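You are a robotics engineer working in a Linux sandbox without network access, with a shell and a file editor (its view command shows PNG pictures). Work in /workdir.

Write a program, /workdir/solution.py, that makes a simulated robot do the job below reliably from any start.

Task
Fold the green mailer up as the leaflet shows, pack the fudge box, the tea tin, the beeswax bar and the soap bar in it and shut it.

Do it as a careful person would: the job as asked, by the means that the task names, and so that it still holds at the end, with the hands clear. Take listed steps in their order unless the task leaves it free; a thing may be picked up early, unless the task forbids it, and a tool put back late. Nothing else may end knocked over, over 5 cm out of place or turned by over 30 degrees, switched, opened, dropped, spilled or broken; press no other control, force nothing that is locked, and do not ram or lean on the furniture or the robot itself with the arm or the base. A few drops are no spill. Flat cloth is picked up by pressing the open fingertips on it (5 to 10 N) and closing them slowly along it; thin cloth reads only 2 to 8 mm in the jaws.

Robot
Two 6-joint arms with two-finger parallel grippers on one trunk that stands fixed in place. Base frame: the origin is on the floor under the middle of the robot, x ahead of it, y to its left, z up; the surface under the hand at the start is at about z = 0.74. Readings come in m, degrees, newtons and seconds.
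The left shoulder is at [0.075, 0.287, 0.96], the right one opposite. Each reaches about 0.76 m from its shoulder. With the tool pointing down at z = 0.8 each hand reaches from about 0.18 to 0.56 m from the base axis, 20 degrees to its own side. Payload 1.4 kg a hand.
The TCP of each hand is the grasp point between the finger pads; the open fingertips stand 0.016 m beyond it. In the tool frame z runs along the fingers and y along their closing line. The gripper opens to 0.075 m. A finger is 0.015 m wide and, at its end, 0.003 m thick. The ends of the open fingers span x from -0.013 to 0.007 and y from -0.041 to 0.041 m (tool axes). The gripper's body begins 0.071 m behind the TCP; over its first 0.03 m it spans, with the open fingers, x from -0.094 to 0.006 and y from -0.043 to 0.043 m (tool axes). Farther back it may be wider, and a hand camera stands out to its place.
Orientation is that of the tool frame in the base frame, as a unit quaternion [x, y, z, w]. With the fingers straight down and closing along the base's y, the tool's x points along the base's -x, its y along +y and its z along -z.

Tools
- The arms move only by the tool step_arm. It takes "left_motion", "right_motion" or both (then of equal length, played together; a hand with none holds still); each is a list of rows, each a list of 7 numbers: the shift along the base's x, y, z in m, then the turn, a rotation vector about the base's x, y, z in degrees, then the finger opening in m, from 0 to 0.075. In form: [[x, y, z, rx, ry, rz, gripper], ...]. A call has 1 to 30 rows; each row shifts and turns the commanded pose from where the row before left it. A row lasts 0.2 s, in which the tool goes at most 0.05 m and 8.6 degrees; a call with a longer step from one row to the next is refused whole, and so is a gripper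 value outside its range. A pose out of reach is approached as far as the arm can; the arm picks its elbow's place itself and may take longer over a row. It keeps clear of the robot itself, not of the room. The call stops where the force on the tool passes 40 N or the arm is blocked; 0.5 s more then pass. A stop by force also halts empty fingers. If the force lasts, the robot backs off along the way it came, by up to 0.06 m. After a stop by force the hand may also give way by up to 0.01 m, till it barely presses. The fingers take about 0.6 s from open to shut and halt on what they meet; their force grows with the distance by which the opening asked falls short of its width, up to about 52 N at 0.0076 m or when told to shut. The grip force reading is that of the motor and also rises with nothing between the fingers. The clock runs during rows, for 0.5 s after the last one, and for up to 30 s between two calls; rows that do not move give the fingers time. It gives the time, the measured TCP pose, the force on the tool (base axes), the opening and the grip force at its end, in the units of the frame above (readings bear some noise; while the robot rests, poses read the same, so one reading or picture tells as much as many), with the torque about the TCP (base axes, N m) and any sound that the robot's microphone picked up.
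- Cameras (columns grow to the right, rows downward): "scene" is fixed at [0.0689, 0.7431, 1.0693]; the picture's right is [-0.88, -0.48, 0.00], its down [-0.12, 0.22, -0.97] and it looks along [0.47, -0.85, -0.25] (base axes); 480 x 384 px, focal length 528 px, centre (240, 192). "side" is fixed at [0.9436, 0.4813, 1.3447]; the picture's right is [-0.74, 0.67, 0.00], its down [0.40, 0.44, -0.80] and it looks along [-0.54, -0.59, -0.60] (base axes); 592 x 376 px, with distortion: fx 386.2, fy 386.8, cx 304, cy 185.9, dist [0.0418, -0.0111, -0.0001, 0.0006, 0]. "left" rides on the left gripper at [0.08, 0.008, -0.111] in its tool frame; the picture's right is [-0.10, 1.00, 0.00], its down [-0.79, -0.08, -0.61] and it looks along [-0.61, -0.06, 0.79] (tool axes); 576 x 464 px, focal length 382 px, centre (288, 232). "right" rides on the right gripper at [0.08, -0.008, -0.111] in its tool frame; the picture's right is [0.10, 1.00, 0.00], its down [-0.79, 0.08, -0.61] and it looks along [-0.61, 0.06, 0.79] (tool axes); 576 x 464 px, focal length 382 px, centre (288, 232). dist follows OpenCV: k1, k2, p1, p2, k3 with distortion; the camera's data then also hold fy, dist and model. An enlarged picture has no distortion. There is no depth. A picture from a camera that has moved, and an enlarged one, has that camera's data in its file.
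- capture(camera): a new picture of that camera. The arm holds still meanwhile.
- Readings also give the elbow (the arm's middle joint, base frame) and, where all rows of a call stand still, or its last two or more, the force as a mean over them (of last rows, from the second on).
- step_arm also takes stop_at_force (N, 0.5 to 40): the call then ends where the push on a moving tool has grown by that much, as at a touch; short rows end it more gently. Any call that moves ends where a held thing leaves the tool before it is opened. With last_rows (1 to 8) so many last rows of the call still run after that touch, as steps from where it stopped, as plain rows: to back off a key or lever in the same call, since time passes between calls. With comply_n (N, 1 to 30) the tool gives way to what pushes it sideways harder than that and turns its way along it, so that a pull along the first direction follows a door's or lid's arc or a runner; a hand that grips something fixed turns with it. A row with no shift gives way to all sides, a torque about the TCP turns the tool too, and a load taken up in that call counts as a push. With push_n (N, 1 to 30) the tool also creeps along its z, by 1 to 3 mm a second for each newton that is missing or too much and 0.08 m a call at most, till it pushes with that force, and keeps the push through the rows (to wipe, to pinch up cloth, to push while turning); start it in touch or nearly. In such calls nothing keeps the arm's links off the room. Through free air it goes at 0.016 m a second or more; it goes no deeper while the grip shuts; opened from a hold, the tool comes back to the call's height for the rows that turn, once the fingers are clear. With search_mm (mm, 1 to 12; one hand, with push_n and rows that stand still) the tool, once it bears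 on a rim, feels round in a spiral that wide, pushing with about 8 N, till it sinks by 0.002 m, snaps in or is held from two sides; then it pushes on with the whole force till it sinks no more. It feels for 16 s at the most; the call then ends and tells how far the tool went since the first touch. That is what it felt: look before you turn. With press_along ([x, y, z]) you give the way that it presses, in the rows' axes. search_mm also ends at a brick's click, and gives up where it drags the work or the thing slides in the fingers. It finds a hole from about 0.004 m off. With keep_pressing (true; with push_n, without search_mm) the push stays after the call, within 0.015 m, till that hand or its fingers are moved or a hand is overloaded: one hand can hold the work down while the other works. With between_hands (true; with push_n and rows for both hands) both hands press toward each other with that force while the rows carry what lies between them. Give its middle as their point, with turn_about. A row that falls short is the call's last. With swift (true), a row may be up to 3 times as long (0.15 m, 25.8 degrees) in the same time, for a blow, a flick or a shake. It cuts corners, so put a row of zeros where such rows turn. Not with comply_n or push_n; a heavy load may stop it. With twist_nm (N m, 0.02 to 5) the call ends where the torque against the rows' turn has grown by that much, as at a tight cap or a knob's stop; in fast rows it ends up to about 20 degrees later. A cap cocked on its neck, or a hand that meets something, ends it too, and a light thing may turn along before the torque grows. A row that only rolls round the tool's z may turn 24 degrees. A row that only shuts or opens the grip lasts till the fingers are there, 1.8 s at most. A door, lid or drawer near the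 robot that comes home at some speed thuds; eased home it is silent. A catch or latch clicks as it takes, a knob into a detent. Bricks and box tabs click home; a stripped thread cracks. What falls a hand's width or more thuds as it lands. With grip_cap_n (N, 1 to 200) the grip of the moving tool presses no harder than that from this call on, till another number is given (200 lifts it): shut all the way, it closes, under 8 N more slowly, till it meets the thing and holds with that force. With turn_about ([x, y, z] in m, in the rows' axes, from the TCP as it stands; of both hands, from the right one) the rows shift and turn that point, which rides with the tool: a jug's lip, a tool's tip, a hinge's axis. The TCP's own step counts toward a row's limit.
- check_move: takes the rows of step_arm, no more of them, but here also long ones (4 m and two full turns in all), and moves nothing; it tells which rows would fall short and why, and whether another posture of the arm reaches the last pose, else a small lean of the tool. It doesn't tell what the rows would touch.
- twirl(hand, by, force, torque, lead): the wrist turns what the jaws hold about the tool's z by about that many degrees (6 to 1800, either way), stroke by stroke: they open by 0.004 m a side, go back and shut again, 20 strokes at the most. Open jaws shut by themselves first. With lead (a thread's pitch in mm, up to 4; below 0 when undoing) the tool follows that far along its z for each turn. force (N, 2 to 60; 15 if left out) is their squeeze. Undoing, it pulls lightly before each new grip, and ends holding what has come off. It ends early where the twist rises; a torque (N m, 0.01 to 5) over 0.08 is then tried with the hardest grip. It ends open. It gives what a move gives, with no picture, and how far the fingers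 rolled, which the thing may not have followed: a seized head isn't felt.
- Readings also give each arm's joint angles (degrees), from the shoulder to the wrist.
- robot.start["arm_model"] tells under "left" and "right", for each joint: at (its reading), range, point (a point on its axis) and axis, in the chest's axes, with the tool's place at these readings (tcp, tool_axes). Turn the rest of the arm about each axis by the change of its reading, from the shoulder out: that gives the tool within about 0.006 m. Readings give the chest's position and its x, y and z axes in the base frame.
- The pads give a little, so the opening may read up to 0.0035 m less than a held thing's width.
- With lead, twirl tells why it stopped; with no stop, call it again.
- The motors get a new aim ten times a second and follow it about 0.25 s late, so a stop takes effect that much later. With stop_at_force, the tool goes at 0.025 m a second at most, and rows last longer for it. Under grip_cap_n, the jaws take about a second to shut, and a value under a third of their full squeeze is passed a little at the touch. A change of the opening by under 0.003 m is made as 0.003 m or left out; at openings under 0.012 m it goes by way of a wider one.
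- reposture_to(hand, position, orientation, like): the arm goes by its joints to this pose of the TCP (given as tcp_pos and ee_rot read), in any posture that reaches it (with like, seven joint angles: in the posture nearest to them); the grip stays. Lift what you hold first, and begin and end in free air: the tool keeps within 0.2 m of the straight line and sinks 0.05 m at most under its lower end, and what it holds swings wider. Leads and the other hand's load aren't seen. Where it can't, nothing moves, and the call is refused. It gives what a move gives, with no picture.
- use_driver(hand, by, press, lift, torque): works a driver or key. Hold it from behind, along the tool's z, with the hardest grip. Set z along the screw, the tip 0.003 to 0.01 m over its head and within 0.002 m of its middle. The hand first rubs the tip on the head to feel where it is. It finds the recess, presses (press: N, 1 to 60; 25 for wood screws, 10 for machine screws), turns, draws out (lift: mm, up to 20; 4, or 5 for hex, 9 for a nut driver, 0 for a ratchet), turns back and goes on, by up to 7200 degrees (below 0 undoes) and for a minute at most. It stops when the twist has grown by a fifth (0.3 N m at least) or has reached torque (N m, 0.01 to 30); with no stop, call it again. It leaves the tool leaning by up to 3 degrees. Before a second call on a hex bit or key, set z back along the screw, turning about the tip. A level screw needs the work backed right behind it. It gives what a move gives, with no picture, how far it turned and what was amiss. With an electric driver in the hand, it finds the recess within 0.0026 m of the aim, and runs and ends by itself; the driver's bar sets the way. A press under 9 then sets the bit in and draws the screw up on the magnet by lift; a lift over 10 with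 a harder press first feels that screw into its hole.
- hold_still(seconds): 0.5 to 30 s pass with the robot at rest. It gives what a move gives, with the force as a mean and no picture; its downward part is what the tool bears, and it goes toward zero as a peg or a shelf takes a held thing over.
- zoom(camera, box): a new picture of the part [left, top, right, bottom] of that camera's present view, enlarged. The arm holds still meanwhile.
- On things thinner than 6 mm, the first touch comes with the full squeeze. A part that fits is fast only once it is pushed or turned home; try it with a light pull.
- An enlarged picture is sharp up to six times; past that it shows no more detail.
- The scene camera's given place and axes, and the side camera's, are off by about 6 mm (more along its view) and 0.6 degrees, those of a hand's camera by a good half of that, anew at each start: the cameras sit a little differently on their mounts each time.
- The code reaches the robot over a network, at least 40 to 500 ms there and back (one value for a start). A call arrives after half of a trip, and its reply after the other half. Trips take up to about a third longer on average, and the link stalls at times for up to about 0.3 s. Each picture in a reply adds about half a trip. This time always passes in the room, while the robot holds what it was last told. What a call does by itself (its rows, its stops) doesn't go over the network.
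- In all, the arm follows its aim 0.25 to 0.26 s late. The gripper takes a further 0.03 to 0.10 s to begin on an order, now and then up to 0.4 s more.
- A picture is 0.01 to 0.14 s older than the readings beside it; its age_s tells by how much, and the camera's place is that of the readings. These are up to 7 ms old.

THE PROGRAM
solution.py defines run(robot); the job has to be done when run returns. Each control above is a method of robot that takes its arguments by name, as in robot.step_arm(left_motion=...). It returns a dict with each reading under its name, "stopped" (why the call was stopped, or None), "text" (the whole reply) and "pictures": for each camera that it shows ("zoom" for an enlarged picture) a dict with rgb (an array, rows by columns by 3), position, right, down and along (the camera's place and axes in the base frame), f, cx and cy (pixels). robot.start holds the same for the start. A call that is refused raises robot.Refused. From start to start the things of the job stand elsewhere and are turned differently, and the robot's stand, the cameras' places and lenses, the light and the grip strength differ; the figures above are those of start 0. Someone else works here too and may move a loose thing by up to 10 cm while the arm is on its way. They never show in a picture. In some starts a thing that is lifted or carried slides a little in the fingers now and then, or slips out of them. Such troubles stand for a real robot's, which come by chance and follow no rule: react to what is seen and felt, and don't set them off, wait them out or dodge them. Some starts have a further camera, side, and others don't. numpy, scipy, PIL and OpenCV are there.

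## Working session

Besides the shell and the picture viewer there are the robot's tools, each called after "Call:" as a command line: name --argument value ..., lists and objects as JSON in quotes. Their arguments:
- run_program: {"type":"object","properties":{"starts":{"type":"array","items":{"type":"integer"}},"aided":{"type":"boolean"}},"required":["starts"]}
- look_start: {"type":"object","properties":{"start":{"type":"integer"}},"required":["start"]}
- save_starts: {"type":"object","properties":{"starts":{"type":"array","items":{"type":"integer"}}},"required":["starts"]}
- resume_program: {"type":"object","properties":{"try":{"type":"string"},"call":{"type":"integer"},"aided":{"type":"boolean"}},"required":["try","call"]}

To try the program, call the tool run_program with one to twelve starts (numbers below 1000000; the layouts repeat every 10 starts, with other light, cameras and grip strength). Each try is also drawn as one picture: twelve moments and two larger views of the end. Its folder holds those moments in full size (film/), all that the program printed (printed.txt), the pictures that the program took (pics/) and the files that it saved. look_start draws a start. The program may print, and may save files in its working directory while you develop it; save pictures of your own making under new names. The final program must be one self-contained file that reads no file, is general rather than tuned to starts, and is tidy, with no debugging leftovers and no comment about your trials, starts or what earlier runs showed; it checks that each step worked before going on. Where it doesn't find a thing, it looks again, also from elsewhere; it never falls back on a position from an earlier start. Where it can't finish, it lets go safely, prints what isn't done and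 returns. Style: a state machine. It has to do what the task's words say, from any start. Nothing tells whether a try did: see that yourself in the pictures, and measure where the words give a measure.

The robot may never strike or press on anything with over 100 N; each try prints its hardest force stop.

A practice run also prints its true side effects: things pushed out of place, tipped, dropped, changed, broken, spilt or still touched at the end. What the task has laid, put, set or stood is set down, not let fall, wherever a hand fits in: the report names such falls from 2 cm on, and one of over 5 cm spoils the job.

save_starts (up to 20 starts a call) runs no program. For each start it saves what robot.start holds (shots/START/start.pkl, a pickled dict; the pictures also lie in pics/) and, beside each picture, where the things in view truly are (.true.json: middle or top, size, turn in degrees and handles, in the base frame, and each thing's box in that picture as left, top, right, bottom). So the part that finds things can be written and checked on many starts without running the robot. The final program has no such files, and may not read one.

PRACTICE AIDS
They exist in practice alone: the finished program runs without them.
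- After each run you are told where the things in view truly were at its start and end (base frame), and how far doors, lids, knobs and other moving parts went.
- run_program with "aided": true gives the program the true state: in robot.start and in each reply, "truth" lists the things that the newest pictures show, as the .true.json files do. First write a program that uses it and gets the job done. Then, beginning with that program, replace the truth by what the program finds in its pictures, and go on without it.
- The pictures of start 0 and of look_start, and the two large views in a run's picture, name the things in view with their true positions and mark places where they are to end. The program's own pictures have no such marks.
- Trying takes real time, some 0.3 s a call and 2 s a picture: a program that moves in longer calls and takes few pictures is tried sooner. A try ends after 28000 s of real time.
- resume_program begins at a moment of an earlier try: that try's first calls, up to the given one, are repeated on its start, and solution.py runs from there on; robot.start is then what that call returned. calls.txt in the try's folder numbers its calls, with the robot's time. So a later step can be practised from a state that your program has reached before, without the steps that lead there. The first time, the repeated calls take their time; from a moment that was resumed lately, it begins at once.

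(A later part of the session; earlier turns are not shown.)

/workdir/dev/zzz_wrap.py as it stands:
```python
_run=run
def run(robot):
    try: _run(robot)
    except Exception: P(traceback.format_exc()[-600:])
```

```bash
cd /workdir/dev; ls -la; cat build.sh; cat a_math.py b_arm.py
```

```text
total 292
drwxr-xr-x 3 agent agent   4096 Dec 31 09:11 .
drwxr-xr-x 7 agent agent   4096 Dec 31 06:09 ..
-rw-r--r-- 1 agent agent   2590 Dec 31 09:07 a_math.py
-rw-r--r-- 1 agent agent   8669 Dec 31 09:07 b_arm.py
-rw-r--r-- 1 agent agent     75 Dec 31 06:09 build.sh
-rw-r--r-- 1 agent agent   7231 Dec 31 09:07 c_mailer.py
-rw-r--r-- 1 agent agent 171924 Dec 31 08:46 cand.pkl
-rw-r--r-- 1 agent agent   8694 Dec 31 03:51 d_vision.py
-rw-r--r-- 1 agent agent   2024 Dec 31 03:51 e2.py
-rw-r--r-- 1 agent agent   1586 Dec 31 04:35 e4.py
-rw-r--r-- 1 agent agent    982 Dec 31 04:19 e5.py
-rw-r--r-- 1 agent agent   1035 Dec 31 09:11 e6.py
-rw-r--r-- 1 agent agent    674 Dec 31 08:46 e7.py
-rw-r--r-- 1 agent agent   7113 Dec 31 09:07 e_rig.py
-rw-r--r-- 1 agent agent   4308 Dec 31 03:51 f_calib.py
-rw-r--r-- 1 agent agent   5625 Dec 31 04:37 g_place.py
-rw-r--r-- 1 agent agent    161 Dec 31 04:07 lib.py
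-rw-r--r-- 1 agent agent      0 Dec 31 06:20 log.txt
drwxr-xr-x 2 agent agent   4096 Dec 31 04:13 old
-rw-r--r-- 1 agent agent   7348 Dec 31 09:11 x_tmp.py
-rw-r--r-- 1 agent agent   3081 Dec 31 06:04 z_dev.py
-rw-r--r-- 1 agent agent   6011 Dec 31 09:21 zz_check.py
-rw-r--r-- 1 agent agent    101 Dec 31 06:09 zzz_wrap.py
cd /workdir/dev; cat [a-y]_*.py z_dev.py "$@" zzz_wrap.py > ../solution.py
import cv2
import numpy as np
from scipy.optimize import least_squares
from scipy.spatial import cKDTree
from scipy.spatial.transform import Rotation

# ---------------------------------------------------------------- geometry

X, Y, Z = np.eye(3)
MM = 0.001
CUBE = np.array([(x, y, z) for x in (-1, 1) for y in (-1, 1) for z in (-1, 1)])


def vec(*values):
    return np.array(values, float)


def unit(v):
    return v / np.linalg.norm(v)


def rot(v):
    """Rotation matrix of a rotation vector in radians."""
    return cv2.Rodrigues(np.asarray(v, float))[0]


def turn(axis, degrees):
    return rot(np.asarray(axis, float) * np.radians(degrees))


def rotvec(matrix):
    return Rotation.from_matrix(matrix).as_rotvec()


def orthonormal(matrix):
    u, _, vt = np.linalg.svd(matrix)
    return u @ vt


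def wrap(degrees):
    return (degrees + 180) % 360 - 180


def polar(degrees):
    return vec(np.cos(np.radians(degrees)), np.sin(np.radians(degrees)), 0)


def azimuth(v):
    return np.degrees(np.arctan2(v[1], v[0]))


def aim(heading, lean=0.0, bank=0.0):
    """Tool axes with the fingers' sloping edge toward `heading`.

    The fingers point down, then forward by `lean` and to the left by `bank` (degrees).
    """
    return turn(Z, heading) @ turn(X, bank) @ turn(Y, -lean) @ np.diag([-1.0, 1.0, -1.0])


class Frame:
    """A rigid placement: an origin and axes (the columns of a matrix)."""

    def __init__(self, origin=(0, 0, 0), axes=np.eye(3)):
        self.origin, self.axes = np.array(origin, float), axes

    def __matmul__(self, other):
        if isinstance(other, Frame):
            return Frame(self @ other.origin, self.axes @ other.axes)
        return np.asarray(other) @ self.axes.T + self.origin

    def inverse(self):
        return Frame(-self.origin @ self.axes, self.axes.T)

    def shifted(self, by):
        return Frame(self.origin + by, self.axes)

    def nudged(self, step):
        """Shifted by step[:3] and turned about its origin by the rotation vector step[3:]."""
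        return Frame(self.origin + step[:3], rot(step[3:]) @ self.axes)

    def minus(self, other):
        """The step that nudges `other` into this frame."""
        return np.r_[self.origin - other.origin, rotvec(self.axes @ other.axes.T)]

    def blend(self, other, share):
        return self.nudged(share * other.minus(self))

    @property
    def yaw(self):
        return azimuth(self.axes[:, 0])


def swing(point, axis, degrees):
    """The motion that turns about a line."""
    axes = turn(axis, degrees)
    return Frame(point - axes @ point, axes)


# ---------------------------------------------------------------- the arms

SIDE = {"left": 1, "right": -1}
JOINTS = [0, 1, 3, 4, 5, 6]
TIP = Frame((0, 0, 0.016))
OPEN, SHUT = 0.075, 0.0
STIFFNESS = vec(80, 80, 80, 10, 10, 10)           # N m per radian, joint by joint
DRAG = np.radians([0.2, 0.8, 0.55, 0.33, 0.38, 0.48])  # how far a joint trails its command
FLEX = np.radians([0.06, 0.05, 0.1, 0.66, 0.6, 0.6])    # radians per N m, unseen by the readings
LINK_MASS = (1.2, 0.9, 0.6, 0.8)

# The arm's error terms and their spreads: joint zeros, sag, backlash, base and camera mount.
ZERO, SAG, LASH, BASE, MOUNT = (slice(6 * k, 6 * k + 6) for k in range(5))
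ERROR_SPREAD = np.r_[np.radians([0.7, 0.7, 0.7, 3, 3, 3]), np.radians([0.01, 0.06, 0.1, 0.4, 0.3, 0.01]),
                     np.radians([0.1] * 6), [0.015] * 3, np.radians([0.8] * 3),
                     [0.003] * 3, np.radians([0.4] * 3)]


def finger_hulls(gap):
    """Convex pieces of the fingers and their rail, in the fingertip frame."""
    sections = [(0.0, -0.006, 0.003), (-0.018, -0.022, 0.007), (-0.046, -0.05, 0.014),
                (-0.066, -0.094, 0.023), (-0.088, -0.094, 0.023)]
    hulls = [[(x, side * (gap / 2 + y), z) for z, back, thick in pair for x in (0.006, back) for y in (0, thick)]
             for side in (1, -1) for pair in zip(sections, sections[1:])]
    hulls.append([(x, y, z) for x in (0.008, -0.096) for y in (-0.05, 0.05) for z in (-0.074, -0.106)])
    return np.array(hulls)


class Arm:
    """One arm: its kinematics as read, and the errors that lie between reading and truth."""

    def __init__(self, name, start):
        model, chest = start["arm_model"][name], vec(*start["chest position"])
        self.name, self.side = name, SIDE[name]
        self.at = np.radians(model["at"])[JOINTS]
        self.range = np.radians(model["range"])[JOINTS]
        self.points = np.array(model["point"])[JOINTS] + chest
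        self.axes = np.array([unit(a) for a in np.array(model["axis"])[JOINTS]])
        self.rest = Frame(model["tcp"] + chest, orthonormal(np.array(model["tool_axes"]).T)) @ TIP
        self.error = np.zeros(30)
        self.read(start)
        self.mount = self.reading.inverse() @ camera_frame(start["pictures"][name])
        self.lose_track()
        self.sense, self.trim, self.drag = np.zeros(6), np.zeros(6), DRAG.copy()
        self.doubt = np.tile(np.diag(np.radians([0.4, 0.2]) ** 2), (6, 1, 1))
        self.grip = self.gap

    def lose_track(self):
        """Take the readings for the command, which is not known exactly."""
        self.sent, self.command, self.wanted = self.reading, self.q.copy(), self.q.copy()
        self.load, self.lost = np.zeros(6), True

    def read(self, reply):
        name = self.name
        self.reading = Frame(reply[name + "_tcp_pos"], Rotation.from_quat(reply[name + "_ee_rot"]).as_matrix()) @ TIP
        self.q = self.solve(self.reading, np.radians(reply[name + "_joint angles"])[JOINTS])[0]
        self.gap = reply[name + "_finger_gap"]

    def chain(self, q):
        """The fingertip frame, and each joint's point and axis, at joint angles q."""
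        axes, shift = np.eye(3), np.zeros(3)
        points, lines = np.empty((6, 3)), np.empty((6, 3))
        for j, (line, point, angle) in enumerate(zip(self.axes, self.points, q - self.at)):
            points[j], lines[j] = axes @ point + shift, axes @ line
            axes = axes @ rot(line * angle)
            shift = points[j] - axes @ point
        return Frame(shift, axes) @ self.rest, points, lines

    def jacobian(self, q):
        tip, points, lines = self.chain(q)
        return tip, np.vstack([np.cross(lines, tip.origin - points).T, lines.T])

    def solve(self, goal, q):
        """Joint angles for a fingertip frame, and by how much they miss it (m)."""
        weight = vec(1, 1, 1, 0.2, 0.2, 0.2)
        for _ in range(40):
            tip, jacobian = self.jacobian(q)
            miss, jacobian = goal.minus(tip) * weight, jacobian * weight[:, None]
            if miss @ miss < 1e-10:
                break
            step = np.linalg.solve(jacobian.T @ jacobian + 1e-5 * np.eye(6), jacobian.T @ miss)
            q = np.clip(q + step * min(1, 0.4 / (np.abs(step).max() + 1e-9)), *self.range.T)
        return q, np.linalg.norm(miss)

    def gravity(self, q):
        tip, points, lines = self.chain(q)
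        centres = [points[1:3].mean(0), points[2:4].mean(0), points[4], tip @ vec(-0.044, 0, -0.116)]
        weights = 9.8 * np.array(LINK_MASS)[:, None] * (np.arange(6) <= np.array([[1], [2], [3], [5]]))
        arms = np.array(centres)[:, None] - points
        return (weights * (arms[..., 0] * lines[:, 1] - arms[..., 1] * lines[:, 0])).sum(0)

    def footing(self, error):
        axes = rot(error[BASE][3:])
        return Frame(self.points[0] - axes @ self.points[0] + error[BASE][:3], axes)

    def true_tip(self, q, lag, error, torque=None):
        torque = self.gravity(q) if torque is None else torque
        bent = q + error[ZERO] + error[SAG] * torque + error[LASH] * np.tanh(lag / 0.002)
        return self.footing(error) @ self.chain(bent)[0]

    def true_mount(self, error):
        return self.mount.nudged(error[MOUNT])

    @property
    def tip(self):
        """Where the fingertips truly are."""
        return self.true_tip(self.q - self.flex(self.q, self.load), self.command - self.q, self.error)

    @property
    def goal(self):
        """Where the fingertips are meant to be."""
        return self.true_tip(self.wanted - self.flex(self.wanted, self.load), np.zeros(6), self.error)

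    @property
    def push(self):
        """The force that the fingertips exert, judged by how far the joints stay behind."""
        levers = self.jacobian(self.q)[1][:3].T / STIFFNESS[:, None]
        return self.load[:3] + np.linalg.lstsq(levers, self.wanted - self.q, rcond=None)[0]

    def hulls(self):
        """Convex pieces that hold the whole arm."""
        tip, (_, shoulder, elbow, knuckle, motor, _) = self.tip, self.chain(self.q)[1]
        wrist, palm, eye = tip @ np.array([(-0.044, 0, -0.182), (-0.044, 0, -0.125), self.mount.origin])
        limbs = [(shoulder, elbow, 0.06), (elbow, knuckle, 0.06), (knuckle, wrist, 0.04), (wrist, palm, 0.032),
                 (wrist, wrist + 0.07 * unit(motor - wrist), 0.034), (palm, eye, 0.007), (eye, eye, 0.025)]
        return [*(tip @ finger_hulls(self.gap)), *(np.r_[a + r * CUBE, b + r * CUBE] for a, b, r in limbs)]

    def flex(self, q, load):
        """How far the links bend back behind the joints' readings under a load."""
        return FLEX * (load @ self.jacobian(q)[1]) if load.any() else 0

    def angles_for(self, goal, near=None, load=np.zeros(6)):
        """The joint readings that put the fingertips truly at `goal`, and the miss (m)."""
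        near = self.wanted if near is None else near
        q, miss = self.solve(self.footing(self.error).inverse() @ goal, near + self.error[ZERO])
        q = q - self.error[ZERO] - self.error[SAG] * self.gravity(q) + self.flex(q, load)
        return q, miss + 0.2 * np.abs(q - np.clip(q, *self.range.T)).max()

    def learn(self):
        """In free air: revise each joint's offset and drag from where it has come to rest."""
        short = self.wanted - self.q
        for j, sense in enumerate(self.sense):
            doubt, cause = self.doubt[j] + np.diag(np.radians([0.1, 0.05]) ** 2), vec(1, sense)
            gain = doubt @ cause / (cause @ doubt @ cause + np.radians(0.12) ** 2)
            self.doubt[j] = doubt - np.outer(gain, cause @ doubt)
            self.trim[j], self.drag[j] = (self.trim[j], self.drag[j]) + gain * np.clip(short[j], -0.015, 0.015)
        self.drag = np.clip(self.drag, 0.3 * DRAG, 2 * DRAG)
        self.sense = np.where(np.abs(short) > 0.001, np.sign(short), self.sense)

    def outreach(self, frame):
        """The frame, tilted away from the shoulder as far as the arm needs to reach it in comfort."""
        axis = np.cross(unit((frame.origin - self.points[0]) * vec(1, 1, 0)), Z)
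        tilted = [Frame(frame.origin, turn(axis, tilt) @ frame.axes) for tilt in range(0, 52, 3)]
        return max(tilted, key=lambda option: min(self.slack(option), 8))

    def slack(self, goal):
        """The least distance of a joint from its end at `goal` (degrees); negative if out of reach."""
        reach = goal.origin - self.points[0]
        seed = np.radians([-self.side * azimuth(reach), 40, 80, 50, 90, 0])
        q, miss = self.angles_for(goal, seed)
        if miss > 0.0005:
            return -50 - 1000 * miss
        return np.degrees(min(np.abs(q[:, None] - self.range).min(), q[2] - np.radians(50)))
```

```bash
cd /workdir/dev; cat c_mailer.py d_vision.py
```

```text
# ---------------------------------------------------------------- the mailer
# Its frame: the origin under the middle of the floor, x to its right side, y toward the lid.

TABLE = 0.74
CARD = 2.9 * MM
FRONT_Y, BACK_Y, SIDE_X, EAR_X, WALL = -0.0665, 0.0665, 0.1083, 0.105, 0.0632
LID_Y, TUCK_Y, WING_X = 0.1297, 0.259, 0.0972


def mirrored(half):
    return half + [(-x, y) for x, y in half[::-1] if x]


def panel_table():
    """Each panel's name, parent, a point of its crease, the way it extends, and its outline (mm)."""
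    panels = [
        ("floor", None, (0, 0), (0, 1), mirrored([(108.3, -66.5), (108.3, 66.5)])),
        ("front", "floor", (0, -66.5), (0, -1), mirrored(
            [(0, -118.5), (4, -119.3), (7.8, -121.7), (10.2, -125.3), (11, -129.5), (105.3, -129.5), (105.3, -66.5)])),
        ("back", "floor", (0, 66.5), (0, 1), mirrored([(105.3, 66.5), (105.3, 129.7)])),
        ("lid", "back", (0, 129.7), (0, 1), mirrored([(97.2, 129.7), (97.2, 259.3)])),
        ("tuck", "lid", (0, 259.3), (0, 1), mirrored(
            [(92, 259.3), (92, 296), (90.5, 303.5), (86, 310), (79.5, 314.3), (72, 315.8)]))]
    ear = [(105.3, 69.5), (163.5, 69.5), (166.5, 72.5), (166.5, 112), (143, 124.5), (105.3, 126.8)]
    wing = [(97.2, 131.4), (104, 132.5), (112, 136.5), (120, 142.3), (128, 150.5), (135, 159.5),
            (150.3, 187), (150.3, 234), (97.2, 252.8)]
    for hand, s in SIDE.items():
        for name, parent, crease, outline in (
                ("front ear", "front", 105.3, [(x, -y) for x, y in ear]),
                ("back ear", "back", 105.3, ear),
                ("outer", "floor", 108.3, [(108.3, -68), (171.4, -68), (171.4, 68), (108.3, 68)]),
                ("top", hand + " outer", 171.4, [(171.4, -64.5), (177.8, -64.2), (177.8, 64.2), (171.4, 64.5)]),
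                ("inner", hand + " top", 177.8, [(177.8, -64.2), (238.5, -61), (238.5, 61), (177.8, 64.2)]),
                ("wing", "lid", 97.2, wing)):
            panels.append((f"{hand} {name}", parent, (-s * crease, 0), (-s, 0), [(-s * x, y) for x, y in outline]))
    return panels


class Pattern:
    """The die-cut shape: which panel lies where, and points along all edges."""
    CELL, CORNER, SPACING = 0.25 * MM, vec(-0.26, -0.15), 2 * MM

    def __init__(self):
        table = panel_table()
        self.names = [row[0] for row in table]
        self.parent = [self.names.index(row[1]) if row[1] else -1 for row in table]
        self.crease = np.array([(x * MM, y * MM, CARD / 2) for _, _, (x, y), _, _ in table])
        self.axis = np.array([np.cross(vec(*row[3], 0), Z) for row in table])
        self.outlines = [np.array(row[4]) * MM for row in table]
        self.moves_with = np.eye(len(table), dtype=bool)
        for k, parent in enumerate(self.parent[1:], 1):
            self.moves_with[k] |= self.moves_with[parent]
        slots = [np.array([(99.3, 20.8), (104, 20.8), (104, 48.3), (99.3, 48.3)]) * [a * MM, b * MM]
                 for a in (1, -1) for b in (1, -1)]
        loops = [(k, loop, k) for k, loop in enumerate(self.outlines)] + [(0, loop, -1) for loop in slots]
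        self.map = np.zeros((1920, 2080), np.uint8)
        for _, loop, fill in loops:
            corners = np.int32(np.round(((loop - self.CORNER) / self.CELL - 0.5) * 16))
            cv2.fillPoly(self.map, [corners], fill + 1, shift=4)
        rows = []
        for k, loop, fill in loops:
            following = np.roll(loop, -1, 0)
            winding = np.sign(np.sum(loop[:, 0] * following[:, 1] - loop[:, 1] * following[:, 0]))
            for a, b in zip(loop, following):
                count = int(np.ceil(np.linalg.norm(b - a) / self.SPACING))
                out = unit(vec(b[1] - a[1], a[0] - b[0])) * (winding if fill >= 0 else -winding)
                rows += [(*(a + (b - a) * (i + 0.5) / count), *out, k) for i in range(count)]
        rows = np.array(rows)
        self.edge, self.outward, self.owner = rows[:, :2], rows[:, 2:4], rows[:, 4].astype(int)
        self.neighbour = self.panel_at(self.edge + 0.6 * MM * self.outward)
        self.tree = cKDTree(self.edge[::4])

    def distance(self, xy):
        """How far points lie beside the flat blank."""
        return np.where(self.panel_at(xy) < 0, self.tree.query(xy, distance_upper_bound=0.2)[0], 0)

    def panel_at(self, xy):
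        """The panel's index at points of the flat blank, -1 beside it."""
        cell = np.clip((xy - self.CORNER) / self.CELL, 0, vec(2079, 1919)).astype(int)
        return self.map[cell[..., 1], cell[..., 0]].astype(int) - 1


PATTERN = Pattern()


class Mailer:
    """The mailer's place and the angles of its creases (degrees; 90 is folded)."""

    def __init__(self, frame, angles=None):
        self.frame = frame
        self.angles = dict.fromkeys(PATTERN.names, 0.0) | (angles or {})

    def bent(self, angles):
        return Mailer(self.frame, self.angles | angles)

    def panels(self):
        """For each panel, the motion that takes its flat place to its place in the room."""
        frames = [self.frame]
        for k, name in enumerate(PATTERN.names[1:], 1):
            frames.append(frames[PATTERN.parent[k]] @ swing(PATTERN.crease[k], PATTERN.axis[k], self.angles[name]))
        return frames

    def panel(self, name):
        return self.panels()[PATTERN.names.index(name)]

    def flap(self, name, angle=None):
        """A flap's frame, at its own angle or another: x along its crease, y out across it, z off its inner face."""
        k = PATTERN.names.index(name)
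        lying = Frame(PATTERN.crease[k], np.c_[PATTERN.axis[k], np.cross(Z, PATTERN.axis[k]), Z])
        return self.bent({} if angle is None else {name: angle}).panel(name) @ lying

    def corners(self):
        return np.concatenate([frame @ np.c_[outline, np.zeros(len(outline))]
                               for frame, outline in zip(self.panels(), PATTERN.outlines)])

    def visible_edges(self, eye):
        """Edge points of the faces seen from `eye`: places, outward directions, tangents and panels."""
        frames = self.panels()
        origins, axes = np.array([f.origin for f in frames]), np.array([f.axes for f in frames])
        eyes = np.einsum("kji,kj->ki", axes, eye - origins)
        facing = eyes[:, 2] > CARD / 2
        keep = (PATTERN.neighbour < 0) | (facing[PATTERN.neighbour] != facing[PATTERN.owner])
        owner, outward = PATTERN.owner[keep], PATTERN.outward[keep]
        local = np.c_[PATTERN.edge[keep], CARD * facing[owner]]
        points = np.einsum("nij,nj->ni", axes[owner], local) + origins[owner]
        sight = points - eye
        seen = np.abs((sight * axes[owner, :, 2]).sum(1)) > 0.1 * np.linalg.norm(sight, axis=1)
        for k in range(len(frames)):
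            rays = sight @ axes[k]
            share = (CARD / 2 - eyes[k, 2]) / np.where(np.abs(rays[:, 2]) < 1e-9, 1e-9, rays[:, 2])
            hit = PATTERN.panel_at(eyes[k, :2] + share[:, None] * rays[:, :2]) == k
            seen &= ~(hit & (share > 0) & (share < 0.998) & (owner != k))
        plane = axes[owner[seen], :, :2]
        return (points[seen], np.einsum("nij,nj->ni", plane, outward[seen]),
                np.einsum("nij,nj->ni", plane, outward[seen][:, ::-1] * [-1, 1]), owner[seen])


# ---------------------------------------------------------------- seeing

def camera_frame(picture):
    return Frame(picture["position"], orthonormal(np.c_[picture["right"], picture["down"], picture["along"]]))


class View:
    """A picture, the camera's place, and how well that place is known (m, radians)."""

    def __init__(self, picture, frame, spread):
        self.rgb, self.f, self.centre = picture["rgb"], picture["f"], vec(picture["cx"], picture["cy"])
        self.frame, self.spread = frame, np.repeat(spread, 3)
        self.hidden = np.zeros(self.rgb.shape[:2], np.uint8)
        colours = self.rgb.astype(np.float32)
        self.green = cv2.GaussianBlur(colours[..., 1] - np.maximum(colours[..., 0], colours[..., 2]), (0, 0), 0.7)

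    def project(self, points):
        local = self.frame.inverse() @ points
        return local[..., :2] / np.maximum(local[..., 2:], 0.005) * self.f + self.centre

    def on_plane(self, pixels, height):
        rays = np.c_[(np.atleast_2d(pixels) - self.centre) / self.f, np.ones(len(np.atleast_2d(pixels)))] @ self.frame.axes.T
        return self.frame.origin + rays * (height - self.frame.origin[2]) / np.minimum(rays[:, 2:], -1e-3)

    def sample(self, image, points):
        """The image's values at a grid of points in the room, and where they are in sight."""
        x, y = np.float32(np.moveaxis(self.project(points) - 0.5, -1, 0))
        seen = cv2.remap(1 - self.hidden, x, y, cv2.INTER_NEAREST) > 0
        return cv2.remap(image, x, y, cv2.INTER_LINEAR), seen

    def hide(self, hulls, margin):
        mask = np.zeros_like(self.hidden)
        for hull in hulls:
            if ((self.frame.inverse() @ hull)[:, 2] > 0.005).any():
                cv2.fillConvexPoly(mask, cv2.convexHull(np.int32(np.clip(self.project(hull), -9999, 9999))), 1)
        self.hidden |= cv2.dilate(mask, cv2.getStructuringElement(cv2.MORPH_ELLIPSE, (2 * margin + 1,) * 2))

    def green_edges(self):
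        """Points where green ends, with the directions that lead out of it."""
        box = np.ones((7, 7), np.uint8)
        high, low = cv2.dilate(self.green, box), cv2.erode(self.green, box)
        excess = self.green - (high + np.minimum(low, 0)) / 2
        inside = np.uint8((excess > 0) & (high > 12) & (self.green > 3))
        rim = inside > cv2.erode(inside, cv2.getStructuringElement(cv2.MORPH_CROSS, (3, 3)))
        rim &= (low < 0.3 * high) & (self.hidden == 0)
        y, x = np.nonzero(rim[3:-3, 3:-3])
        y, x = y + 3, x + 3
        slope = np.c_[cv2.Sobel(self.green, cv2.CV_32F, 1, 0)[y, x], cv2.Sobel(self.green, cv2.CV_32F, 0, 1)[y, x]] / 8
        steep = np.linalg.norm(slope, axis=1) + 1e-6
        out = -slope / steep[:, None]
        return np.c_[x, y] + 0.5 + out * np.clip(excess[y, x] / steep, -1, 1.2)[:, None], out


COARSE = (30, 20, 12, 8, 5, 3, 2, 1.5, 1, 1, 1)
FINE = COARSE[3:]


def edge_terms(view, edges, mailer, scale):
    """Match a view's green edges with the mailer's: weights, misses and their slopes by each unknown."""
    pixels, normals = edges
    points, outward, tangent, owner = mailer.visible_edges(view.frame.origin)
    spots = view.project(points)
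    along = view.project(points + 1e-4 * tangent) - spots
    length = np.linalg.norm(along, axis=1, keepdims=True) + 1e-12
    across = along[:, ::-1] * [-1, 1] / length
    across *= np.sign(((view.project(points + 1e-4 * outward) - spots) * across).sum(1))[:, None]
    stress = 2 * max(scale, 5)
    k = cKDTree(np.c_[spots, across * stress]).query(np.c_[pixels, normals * stress])[1]
    points, across, offset = points[k], across[k], pixels - spots[k]
    miss = (offset * across).sum(1)
    aside = np.maximum(np.abs((offset * along[k] / length[k]).sum(1)) - length[k, 0] * PATTERN.SPACING / 2e-4, 0)
    weight = ((normals * across).sum(1) > 0.7) / (1 + (miss ** 2 + aside ** 2) / (1.5 * scale) ** 2) ** 2
    local = view.frame.inverse() @ points
    depth = np.maximum(local[:, 2:], 0.005)
    slope = np.c_[across / depth, -(across * local[:, :2]).sum(1, keepdims=True) / depth ** 2] @ view.frame.axes.T * view.f
    creases = [np.cross(f.axes @ axis, points - f @ crease)
               for f, axis, crease in zip(mailer.panels(), PATTERN.axis, PATTERN.crease)]
    by_angles = np.einsum("kni,ni->nk", np.array(creases), slope) * PATTERN.moves_with[owner[k]]
    by_mailer = np.c_[slope, np.cross(points - mailer.frame.origin, slope), by_angles]
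    return weight, miss, by_mailer, -np.c_[slope, np.cross(points - view.frame.origin, slope)]


def fit(views, mailer, place=(1e-6,) * 6, creases=None, scales=FINE):
    """Adjust the mailer and the views' cameras, each within its spread, till the edges agree.

    Returns the mailer, the share of edges explained in each view, and the information matrix.
    """
    first, frames, names = mailer, [v.frame for v in views], PATTERN.names
    own = 6 + len(names)
    spread = np.r_[place, np.radians([(creases or {}).get(n, 1e-4) for n in names]), *[v.spread for v in views]]
    edges = [v.green_edges() for v in views]
    for scale in scales:
        information, shares = np.zeros((len(spread),) * 2), []
        pull = -np.r_[mailer.frame.minus(first.frame), np.radians([mailer.angles[n] - first.angles[n] for n in names]),
                      *[v.frame.minus(f) for v, f in zip(views, frames)]] / spread ** 2
        for i, view in enumerate(views):
            weight, miss, by_mailer, by_camera = edge_terms(view, edges[i], mailer, scale)
            shares.append(weight.sum() / max(len(weight), 100))
            columns = np.r_[:own, own + 6 * i:own + 6 * i + 6]
            slopes = np.c_[by_mailer, by_camera]
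            weighted = slopes.T * weight / (8 * scale ** 2)
            information[np.ix_(columns, columns)] += weighted @ slopes
            pull[columns] += weighted @ miss
        step = spread * np.linalg.solve(information * spread * spread[:, None] + np.eye(len(spread)), pull * spread)
        mailer = Mailer(mailer.frame.nudged(step[:6]),
                        {n: mailer.angles[n] + d for n, d in zip(names, np.degrees(step[6:own]))})
        for view, nudge in zip(views, step[own:].reshape(-1, 6)):
            view.frame = view.frame.nudged(nudge)
    return mailer, shares, information


def table_grid(cell):
    """Points of the table's plane in front of the robot; rows run along y."""
    x, y = np.meshgrid(np.arange(-0.1, 1.0, cell), np.arange(-0.75, 0.75, cell))
    return np.stack([x, y, np.full_like(x, TABLE + CARD)], -1)


def search_blank(views):
    """The flat blank's rough place, and the share of it that the views bear out."""
    cell = 0.005
    grid = table_grid(cell)
    votes, counts = np.zeros(grid.shape[:2], np.float32), 1e-6
    for view in views:
        colours = view.rgb.astype(np.float32)
        wood = colours[..., 0] - colours[..., 2] > 0.15 * colours[..., 0] + 8
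        vote, seen = view.sample(np.where(view.green > 10, 1, np.where(wood, -1, 0)).astype(np.float32), grid)
        votes, counts = votes + vote * seen, counts + np.abs(vote) * seen
    votes = np.float32(votes / np.maximum(counts, 1))
    offsets = np.stack(np.meshgrid(*[np.arange(-70, 71) * cell] * 2), -1)
    best = (-np.inf, None)
    for yaw in range(-180, 180, 3):
        shape = np.float32(PATTERN.panel_at(offsets @ turn(Z, yaw)[:2, :2]) >= 0)
        _, score, _, (column, row) = cv2.minMaxLoc(cv2.filter2D(votes, -1, shape / shape.sum(), borderType=cv2.BORDER_CONSTANT))
        if score > best[0]:
            best = (score, Frame((*grid[row, column, :2], TABLE), turn(Z, yaw)))
    return Mailer(best[1]), best[0]


def fingertip_marks(gap):
    return np.array([(0.0055, side * (gap / 2 + 0.0012), 0) for side in (1, -1)])


def find_fingertips(view, expected):
    """The pixels of the two fingertips' ends, or None where they do not stand out."""
    light, found = view.rgb.max(2).astype(np.float32), []
    for x, y in np.int32(expected):
        patch = cv2.resize(light[y - 32:y + 40, x - 32:x + 32], None, fx=4, fy=4, interpolation=cv2.INTER_LINEAR)
        dark, bright = np.percentile(patch, 4), np.percentile(patch, 55)
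        solid = cv2.morphologyEx(np.uint8(patch < (dark + bright) / 2), cv2.MORPH_OPEN, np.ones((9, 9), np.uint8))
        _, labels, stats, _ = cv2.connectedComponentsWithStats(solid)
        if bright < dark + 50 or len(stats) < 2:
            return None
        rows, columns = np.nonzero(labels == 1 + np.argmax(stats[1:, cv2.CC_STAT_AREA]))
        end = columns[rows < rows.min() + 12]
        if rows.min() < 4 or np.ptp(end) > 56:
            return None
        found.append((x - 32 + (end.mean() + 0.5) / 4, y - 32 + rows.min() / 4))
    return np.array(found)
```

```bash
cd /workdir/dev; cat e_rig.py f_calib.py g_place.py
```

```text
# ---------------------------------------------------------------- the robot

class Trouble(Exception):
    """A step did not work."""


class Stop:
    """A point on a hand's way: the fingertips' frame, their opening, and the force they should exert."""

    def __init__(self, frame, grip=None, force=(0, 0, 0), torque=(0, 0, 0)):
        self.frame, self.grip, self.load = frame, grip, np.r_[force, torque].astype(float)


class Rig:
    """Moves the arms by their true fingertip frames, and takes pictures with corrected cameras."""

    def __init__(self, robot):
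        self.robot = robot
        self.arms = {name: Arm(name, robot.start) for name in SIDE}
        self.left, self.right = self.arms.values()
        self.fixed = {name: {k: v for k, v in picture.items() if k != "rgb"} | {"size": picture["rgb"].shape[1::-1]}
                      for name, picture in robot.start["pictures"].items() if name not in SIDE}
        self.corrections = {name: np.zeros(6) for name in self.fixed}
        self.sounds = []

    def other(self, arm):
        return self.right if arm is self.left else self.left

    def absorb(self, reply):
        self.reply = reply
        for arm in self.arms.values():
            arm.read(reply)

    def row(self, arm):
        """The rows that take the arm's command to what is wanted now."""
        jacobian = arm.jacobian(arm.wanted)[1]
        command = arm.wanted + arm.trim + arm.drag * arm.sense + jacobian.T @ arm.load / STIFFNESS
        arm.command = np.clip(command, arm.range[:, 0] + 0.005, arm.range[:, 1] - 0.005)
        frame = arm.chain(arm.command)[0]
        step = (frame @ TIP.inverse()).minus(arm.sent @ TIP.inverse())
        arm.sent = frame
        return np.r_[step[:3], np.degrees(step[3:]), arm.grip]

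    def send(self, rows, **options):
        """Play rows (for each hand a list of equal length), splitting steps that are too long."""
        played = {name: [] for name in rows}
        for steps in zip(*rows.values()):
            parts = int(max(max(np.linalg.norm(s[:3]) / 0.048, np.linalg.norm(s[3:6]) / 8.4) for s in steps)) + 1
            for name, step in zip(rows, steps):
                played[name] += [[*map(float, step[:6] / parts), float(step[6])]] * parts
        for i in range(0, len(next(iter(played.values()))), 30):
            reply = self.robot.step_arm(**{name + "_motion": r[i:i + 30] for name, r in played.items()}, **options)
            self.absorb(reply)
            if reply["stopped"] or "out of reach" in reply["text"]:
                for name in rows:
                    self.arms[name].lose_track()
                raise Trouble(f"the arm stopped short: {reply['stopped'] or 'out of reach'}")

    def move(self, ways, speed=0.15, rest=1, **options):
        """Take each arm through its stops; the arms pass their stops together. `speed` is in m/s."""
        ways = {arm: way if isinstance(way, list) else [way] for arm, way in ways.items()}
        plans = {arm: [] for arm in ways}
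        lasts = {arm: Stop(arm.goal, arm.grip, *arm.load.reshape(2, 3)) for arm in ways}
        for stops in zip(*ways.values()):
            count = 1
            for last, stop in zip(lasts.values(), stops):
                step = stop.frame.minus(last.frame)
                length = max(np.linalg.norm(step[:3]), 0.2 * np.linalg.norm(step[3:]), 0.003 * np.linalg.norm(stop.load - last.load))
                count = max(count, int(np.ceil(length / (0.2 * speed) - 0.05)))
            for arm, stop in zip(ways, stops):
                last, plan = lasts[arm], plans[arm]
                grip = last.grip if stop.grip is None else stop.grip
                for share in np.arange(1, count + 1) / count:
                    load = last.load + share * (stop.load - last.load)
                    q, miss = arm.angles_for(last.frame.blend(stop.frame, share), plan[-1][0] if plan else None, load)
                    if miss > 0.004 and share == 1:
                        raise Trouble(f"the {arm.name} hand cannot reach {stop.frame.origin.round(3)}")
                    plan.append((q, grip, load))
                lasts[arm] = Stop(stop.frame, grip, *stop.load.reshape(2, 3))
        rows = {}
        for arm, plan in plans.items():
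            rows[arm.name] = []
            for q, arm.grip, arm.load in plan + plan[-1:] * rest:
                arm.sense = np.clip(arm.sense + (q - arm.wanted) / 0.004, -1, 1)
                arm.wanted = q
                rows[arm.name].append(self.row(arm))
        self.send(rows, **options)

    def resume(self, arm):
        """In free air: give the arm its place outright, so that later steps start from a known command."""
        arm.sent, arm.lost = arm.chain(arm.wanted)[0], False
        tcp = arm.sent @ TIP.inverse()
        self.absorb(self.robot.reposture_to(
            hand=arm.name, position=tcp.origin.tolist(), orientation=Rotation.from_matrix(tcp.axes).as_quat().tolist(),
            like=np.degrees(np.insert(arm.wanted, 2, 0)).tolist()))

    def settle(self, *arms, within=0.001):
        """In free air: correct the commands till the fingertips are where they are wanted."""
        for _ in range(4):
            rows = {}
            for arm in arms:
                miss = arm.tip.minus(arm.goal)
                if np.linalg.norm(miss[:3]) > within or np.linalg.norm(miss[3:]) > 15 * within:
                    arm.learn()
                    rows[arm.name] = [self.row(arm), self.row(arm)]
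            if not rows:
                return
            self.send(rows)

    def grip(self, arm, opening, **options):
        arm.grip = opening
        self.send({arm.name: [self.row(arm)] * 1}, **options)

    def look(self, arm):
        """A view from the arm's own camera; it notes the joints, for learning the arm's errors."""
        picture = self.robot.capture(camera=arm.name)["pictures"][arm.name]
        arm.q = arm.solve(camera_frame(picture) @ arm.mount.inverse(), arm.q)[0]
        view = View(picture, arm.tip @ arm.true_mount(arm.error), (0.0015, np.radians(0.3)))
        view.q, view.lag, view.gap = arm.q.copy(), arm.command - arm.q, arm.gap
        view.hide(arm.tip @ finger_hulls(arm.gap), 16)
        view.hide(self.other(arm).hulls(), 6)
        return view

    def watch(self, name, points=None):
        """A view from a fixed camera, enlarged to hold `points`."""
        camera = self.fixed[name]
        frame = camera_frame(camera).nudged(self.corrections[name])
        box = np.r_[0, 0, camera["size"]]
        if points is not None:
            local = frame.inverse() @ points
            pixels = local[:, :2] / np.maximum(local[:, 2:], 0.05) * camera["f"] + [camera["cx"], camera["cy"]]
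            low, high = np.maximum(pixels.min(0) - 8, 0), np.minimum(pixels.max(0) + 8, camera["size"])
            if (high - low > 20).all():
                box = np.r_[low, high]
        picture = self.robot.zoom(camera=name, box=[int(b) for b in box])["pictures"]["zoom"]
        view = View(picture, frame, (0.001, np.radians(0.1)))
        view.hide(self.left.hulls() + self.right.hulls(), 6)
        return view


# ---------------------------------------------------------------- learning the arms' errors

class Survey:
    """Views of the flat blank, from which the errors of the arms and the fixed cameras are found."""
    SCATTER = np.r_[[0.0004] * 3, [0.0015] * 3]
    FIXED_SPREAD = np.r_[[0.007] * 3, np.radians([0.6] * 3)]

    def __init__(self, rig):
        self.rig, self.places, self.sights = rig, [], []
        self.tips = {name: [] for name in SIDE}

    def begin(self, mailer):
        """The blank lies in a new place from here on."""
        self.places.append(mailer.frame)

    def add(self, name, view, scales=COARSE):
        """Find a view's camera from the blank in it; tells whether that worked."""
        if name in SIDE:
            arm = self.rig.arms[name]
            tips = find_fingertips(view, view.project(arm.tip @ fingertip_marks(view.gap)))
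            if tips is not None:
                self.tips[name].append((view.gap, (tips - view.centre) / view.f))
        view.spread = np.repeat([0.02, 0.06], 3)
        _, (share,), information = fit([view], Mailer(self.places[-1]), scales=scales)
        if share < (0.5 if name in SIDE else 0.25):
            return False
        covariance = np.linalg.inv(information[-6:, -6:] + np.eye(6)) + np.diag(self.SCATTER ** 2)
        root = np.linalg.cholesky(np.linalg.inv(covariance)).T
        posture = (view.q, view.lag, self.rig.arms[name].gravity(view.q)) if name in SIDE else None
        self.sights.append((name, len(self.places) - 1, self.places[-1].inverse() @ view.frame, root, posture))
        return True

    def count(self, name):
        return sum(sight[0] == name for sight in self.sights)

    def misses(self, name, error, places):
        """How far one camera's sights are from what the error terms predict, in spreads."""
        arm, rows = self.rig.arms.get(name), []
        if arm:
            mount = arm.true_mount(error)
            rows.append(error / ERROR_SPREAD)
            if self.tips[name]:
                gap, seen = (np.median(values, 0) for values in zip(*self.tips[name]))
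                local = mount.inverse() @ fingertip_marks(gap)
                rows.append((local[:, :2] / local[:, 2:] - seen).ravel() / 0.0015)
        else:
            frame = camera_frame(self.rig.fixed[name]).nudged(error)
            rows.append(error / self.FIXED_SPREAD)
        for camera, place, relative, root, posture in self.sights:
            if camera == name:
                if arm:
                    frame = arm.true_tip(posture[0], posture[1], error, posture[2]) @ mount
                miss = root @ frame.minus(places[place] @ relative)
                rows.append(miss / (1 + miss @ miss / 40) ** 0.25)
        return np.concatenate(rows)

    def solve(self):
        """Find all errors and the blank's places together; returns the blank's last place."""
        rig = self.rig
        for _ in range(4):
            errors = {name: arm.error for name, arm in rig.arms.items()} | rig.corrections
            shared = 3 * len(self.places)
            size = shared + sum(map(len, errors.values()))
            normal, pull, at = np.diag([1 / 0.1 ** 2] * shared + [0.0] * (size - shared)), np.zeros(size), shared
            spans = {}
            for name, error in errors.items():
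                def misses(step, name=name, error=error):
                    return self.misses(name, error + step[shared:], self.moved(step[:shared]))
                now = misses(np.zeros(shared + len(error)))
                slopes = np.array([misses(step) - now for step in np.eye(shared + len(error)) * 1e-6]) / 1e-6
                spans[name] = np.r_[at:at + len(error)]
                columns, at = np.r_[:shared, spans[name]], at + len(error)
                normal[np.ix_(columns, columns)] += slopes @ slopes.T
                pull[columns] -= slopes @ now
            step = np.linalg.solve(normal, pull)
            self.places = self.moved(step[:shared])
            for name, error in errors.items():
                error += step[spans[name]]
            if np.abs(step).max() < 3e-4:
                break
        return Mailer(self.places[-1])

    def moved(self, steps):
        return [place.nudged(vec(x, y, 0, 0, 0, a)) for place, (x, y, a) in zip(self.places, steps.reshape(-1, 3))]


# ---------------------------------------------------------------- shoving the blank into place
# Points of the table's plane are complex numbers here, and so are turns.

CENTROID, GYRATION = 0.0666j, 0.18
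# Places on the blank's right half where a finger can push (mm), and the way each edge faces (degrees).
PUSH_SPOTS = [(35, -129.5, -90), (85, -129.5, -90), (135, -125, -87), (166.5, -98, 0), (210, -62.5, -87), (238.5, 0, 0),
              (210, 62.5, 87), (166.5, 98, 0), (143, 174, -29), (150.3, 210, 0), (130, 241.2, 70.5), (92, 283, 0),
              (15, 315.8, 90), (55, 315.8, 90)]


def flat(point):
    return point[..., 0] + 1j * point[..., 1]


def upright(point, height):
    return vec(point.real, point.imag, height)


class Shover:
    """Plans pushes on the flat blank's edges. Each push turns the blank about a fixed centre."""

    def __init__(self, rig):
        self.rig = rig
        rows = []
        for x, y, facing in PUSH_SPOTS + [(-x, y, 180 - facing) for x, y, facing in PUSH_SPOTS]:
            spot, inward = (x + 1j * y) * MM, -np.exp(1j * np.radians(facing))
            for slant in (-12, 0, 12):
                force = inward * np.exp(1j * np.radians(slant))
                rate = ((spot - CENTROID).conjugate() * force).imag / GYRATION ** 2 + 1e-6
                pivot = CENTROID + 1j * force / rate
                for length in (0.014, 0.02, 0.03, 0.045, 0.07, 0.1, 0.14):
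                    rows.append((spot, inward, pivot, np.sign(rate) * length / abs(spot - pivot)))
        self.spot, self.inward, self.pivot, angle = np.array(rows).T
        self.angle = angle.real
        self.hull = flat(cv2.convexHull(np.float32(PATTERN.edge))[:, 0])

    def after(self, place, facing, share, pushes=slice(None)):
        """Where the blank lies, and how it is turned, after a share of the pushes."""
        spin = np.exp(1j * self.angle[pushes] * share)
        return place + facing * self.pivot[pushes] * (1 - spin), facing * spin

    def plan(self, frame, target, obstacles):
        """The first of the few pushes that bring the blank nearest to the target."""
        place, facing = np.array([flat(frame.origin)]), np.array([flat(frame.axes[:, 0])])
        extent = (place + facing * self.hull).real
        near, far = min(extent.min() - 0.003, 0.16), max(extent.max() + 0.003, target.origin[0] + 0.335)
        shoulders = np.array([flat(arm.points[0]) for arm in self.rig.arms.values()])
        first, best = None, (np.inf, None)
        for depth in range(5):
            allowed = np.abs(self.angle) < 0.7
            for share in (0, 0.5, 1):
                places, facings = self.after(place[:, None], facing[:, None], share)
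                finger = places + facings * self.spot
                reach = np.abs(finger[..., None] - shoulders).min(-1)
                extent = (places[..., None] + facings[..., None] * self.hull).real
                allowed = allowed & (finger.real > target.origin[0] - 0.04) & (reach < 0.53) & (extent.min(-1) > near)
                allowed &= (extent.max(-1) < far) & (places.real > min(target.origin[0] - 0.02, frame.origin[0] - 0.003))
            cost = (np.abs(places - flat(target.origin)) + 0.25 * np.abs(np.angle(facings / flat(target.axes[:, 0]))))
            for obstacle in obstacles:
                local = (obstacle - places) / facings
                cost += 0.1 * np.clip(1 - PATTERN.distance(np.stack([local.real, local.imag], -1)) / 0.06, 0, 1)
            cost = np.where(allowed, cost, np.inf).ravel()
            order = np.argsort(cost)[:min(3000, allowed.sum())]
            cells = np.c_[places.real.ravel()[order] / 0.012, places.imag.ravel()[order] / 0.012, np.angle(facings.ravel()[order]) / 0.08]
            order = order[np.sort(np.unique(cells.round(), axis=0, return_index=True)[1])[:60]]
            if not len(order):
                break
            first = order if first is None else first[order // len(self.angle)]
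            place, facing = places.ravel()[order], facings.ravel()[order]
            best = min(best, (cost[order[0]] + 0.008 * depth, first[0]))
        if best[1] is None:
            raise Trouble("no edge of the blank can be reached")
        return best[1]

    def shove(self, frame, push):
        """Carry out a push; returns the arm and where the blank should now lie."""
        rig, poses = self.rig, [self.after(flat(frame.origin), flat(frame.axes[:, 0]), share, push) for share in np.linspace(0, 1, 5)]
        place, facing = poses[2]
        middle = upright(place + facing * self.spot[push], TABLE)
        arm = min(rig.arms.values(), key=lambda arm: np.linalg.norm(arm.points[0] - middle))
        along = 1j * self.inward[push]
        along *= np.sign((facing * along / flat(middle - arm.points[0])).real)

        def finger(pose, back, height):
            point = upright(pose[0] + pose[1] * (self.spot[push] - back * self.inward[push]), TABLE + height)
            return arm.outreach(Frame(point, aim(np.angle(pose[1] * along, deg=True))))

        rig.move({arm: [Stop(finger(poses[0], 0.014, 0.08), SHUT), Stop(finger(poses[0], 0.014, 0.012))]}, 0.2)
        rig.settle(arm, within=0.002)
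        rig.move({arm: [Stop(finger(poses[0], 0.014, 0), force=-2 * Z)]
                  + [Stop(finger(pose, -0.001, 0), force=-2 * Z) for pose in poses]
                  + [Stop(finger(poses[-1], -0.001, 0), force=-2 * Z), Stop(finger(poses[-1], 0.012, 0.01))]}, 0.06, rest=0)
        rig.move({arm: Stop(finger(poses[-1], 0.012, 0.08))}, 0.2, rest=0)
        return arm, Frame(upright(poses[-1][0], TABLE), turn(Z, np.angle(poses[-1][1], deg=True)))
```

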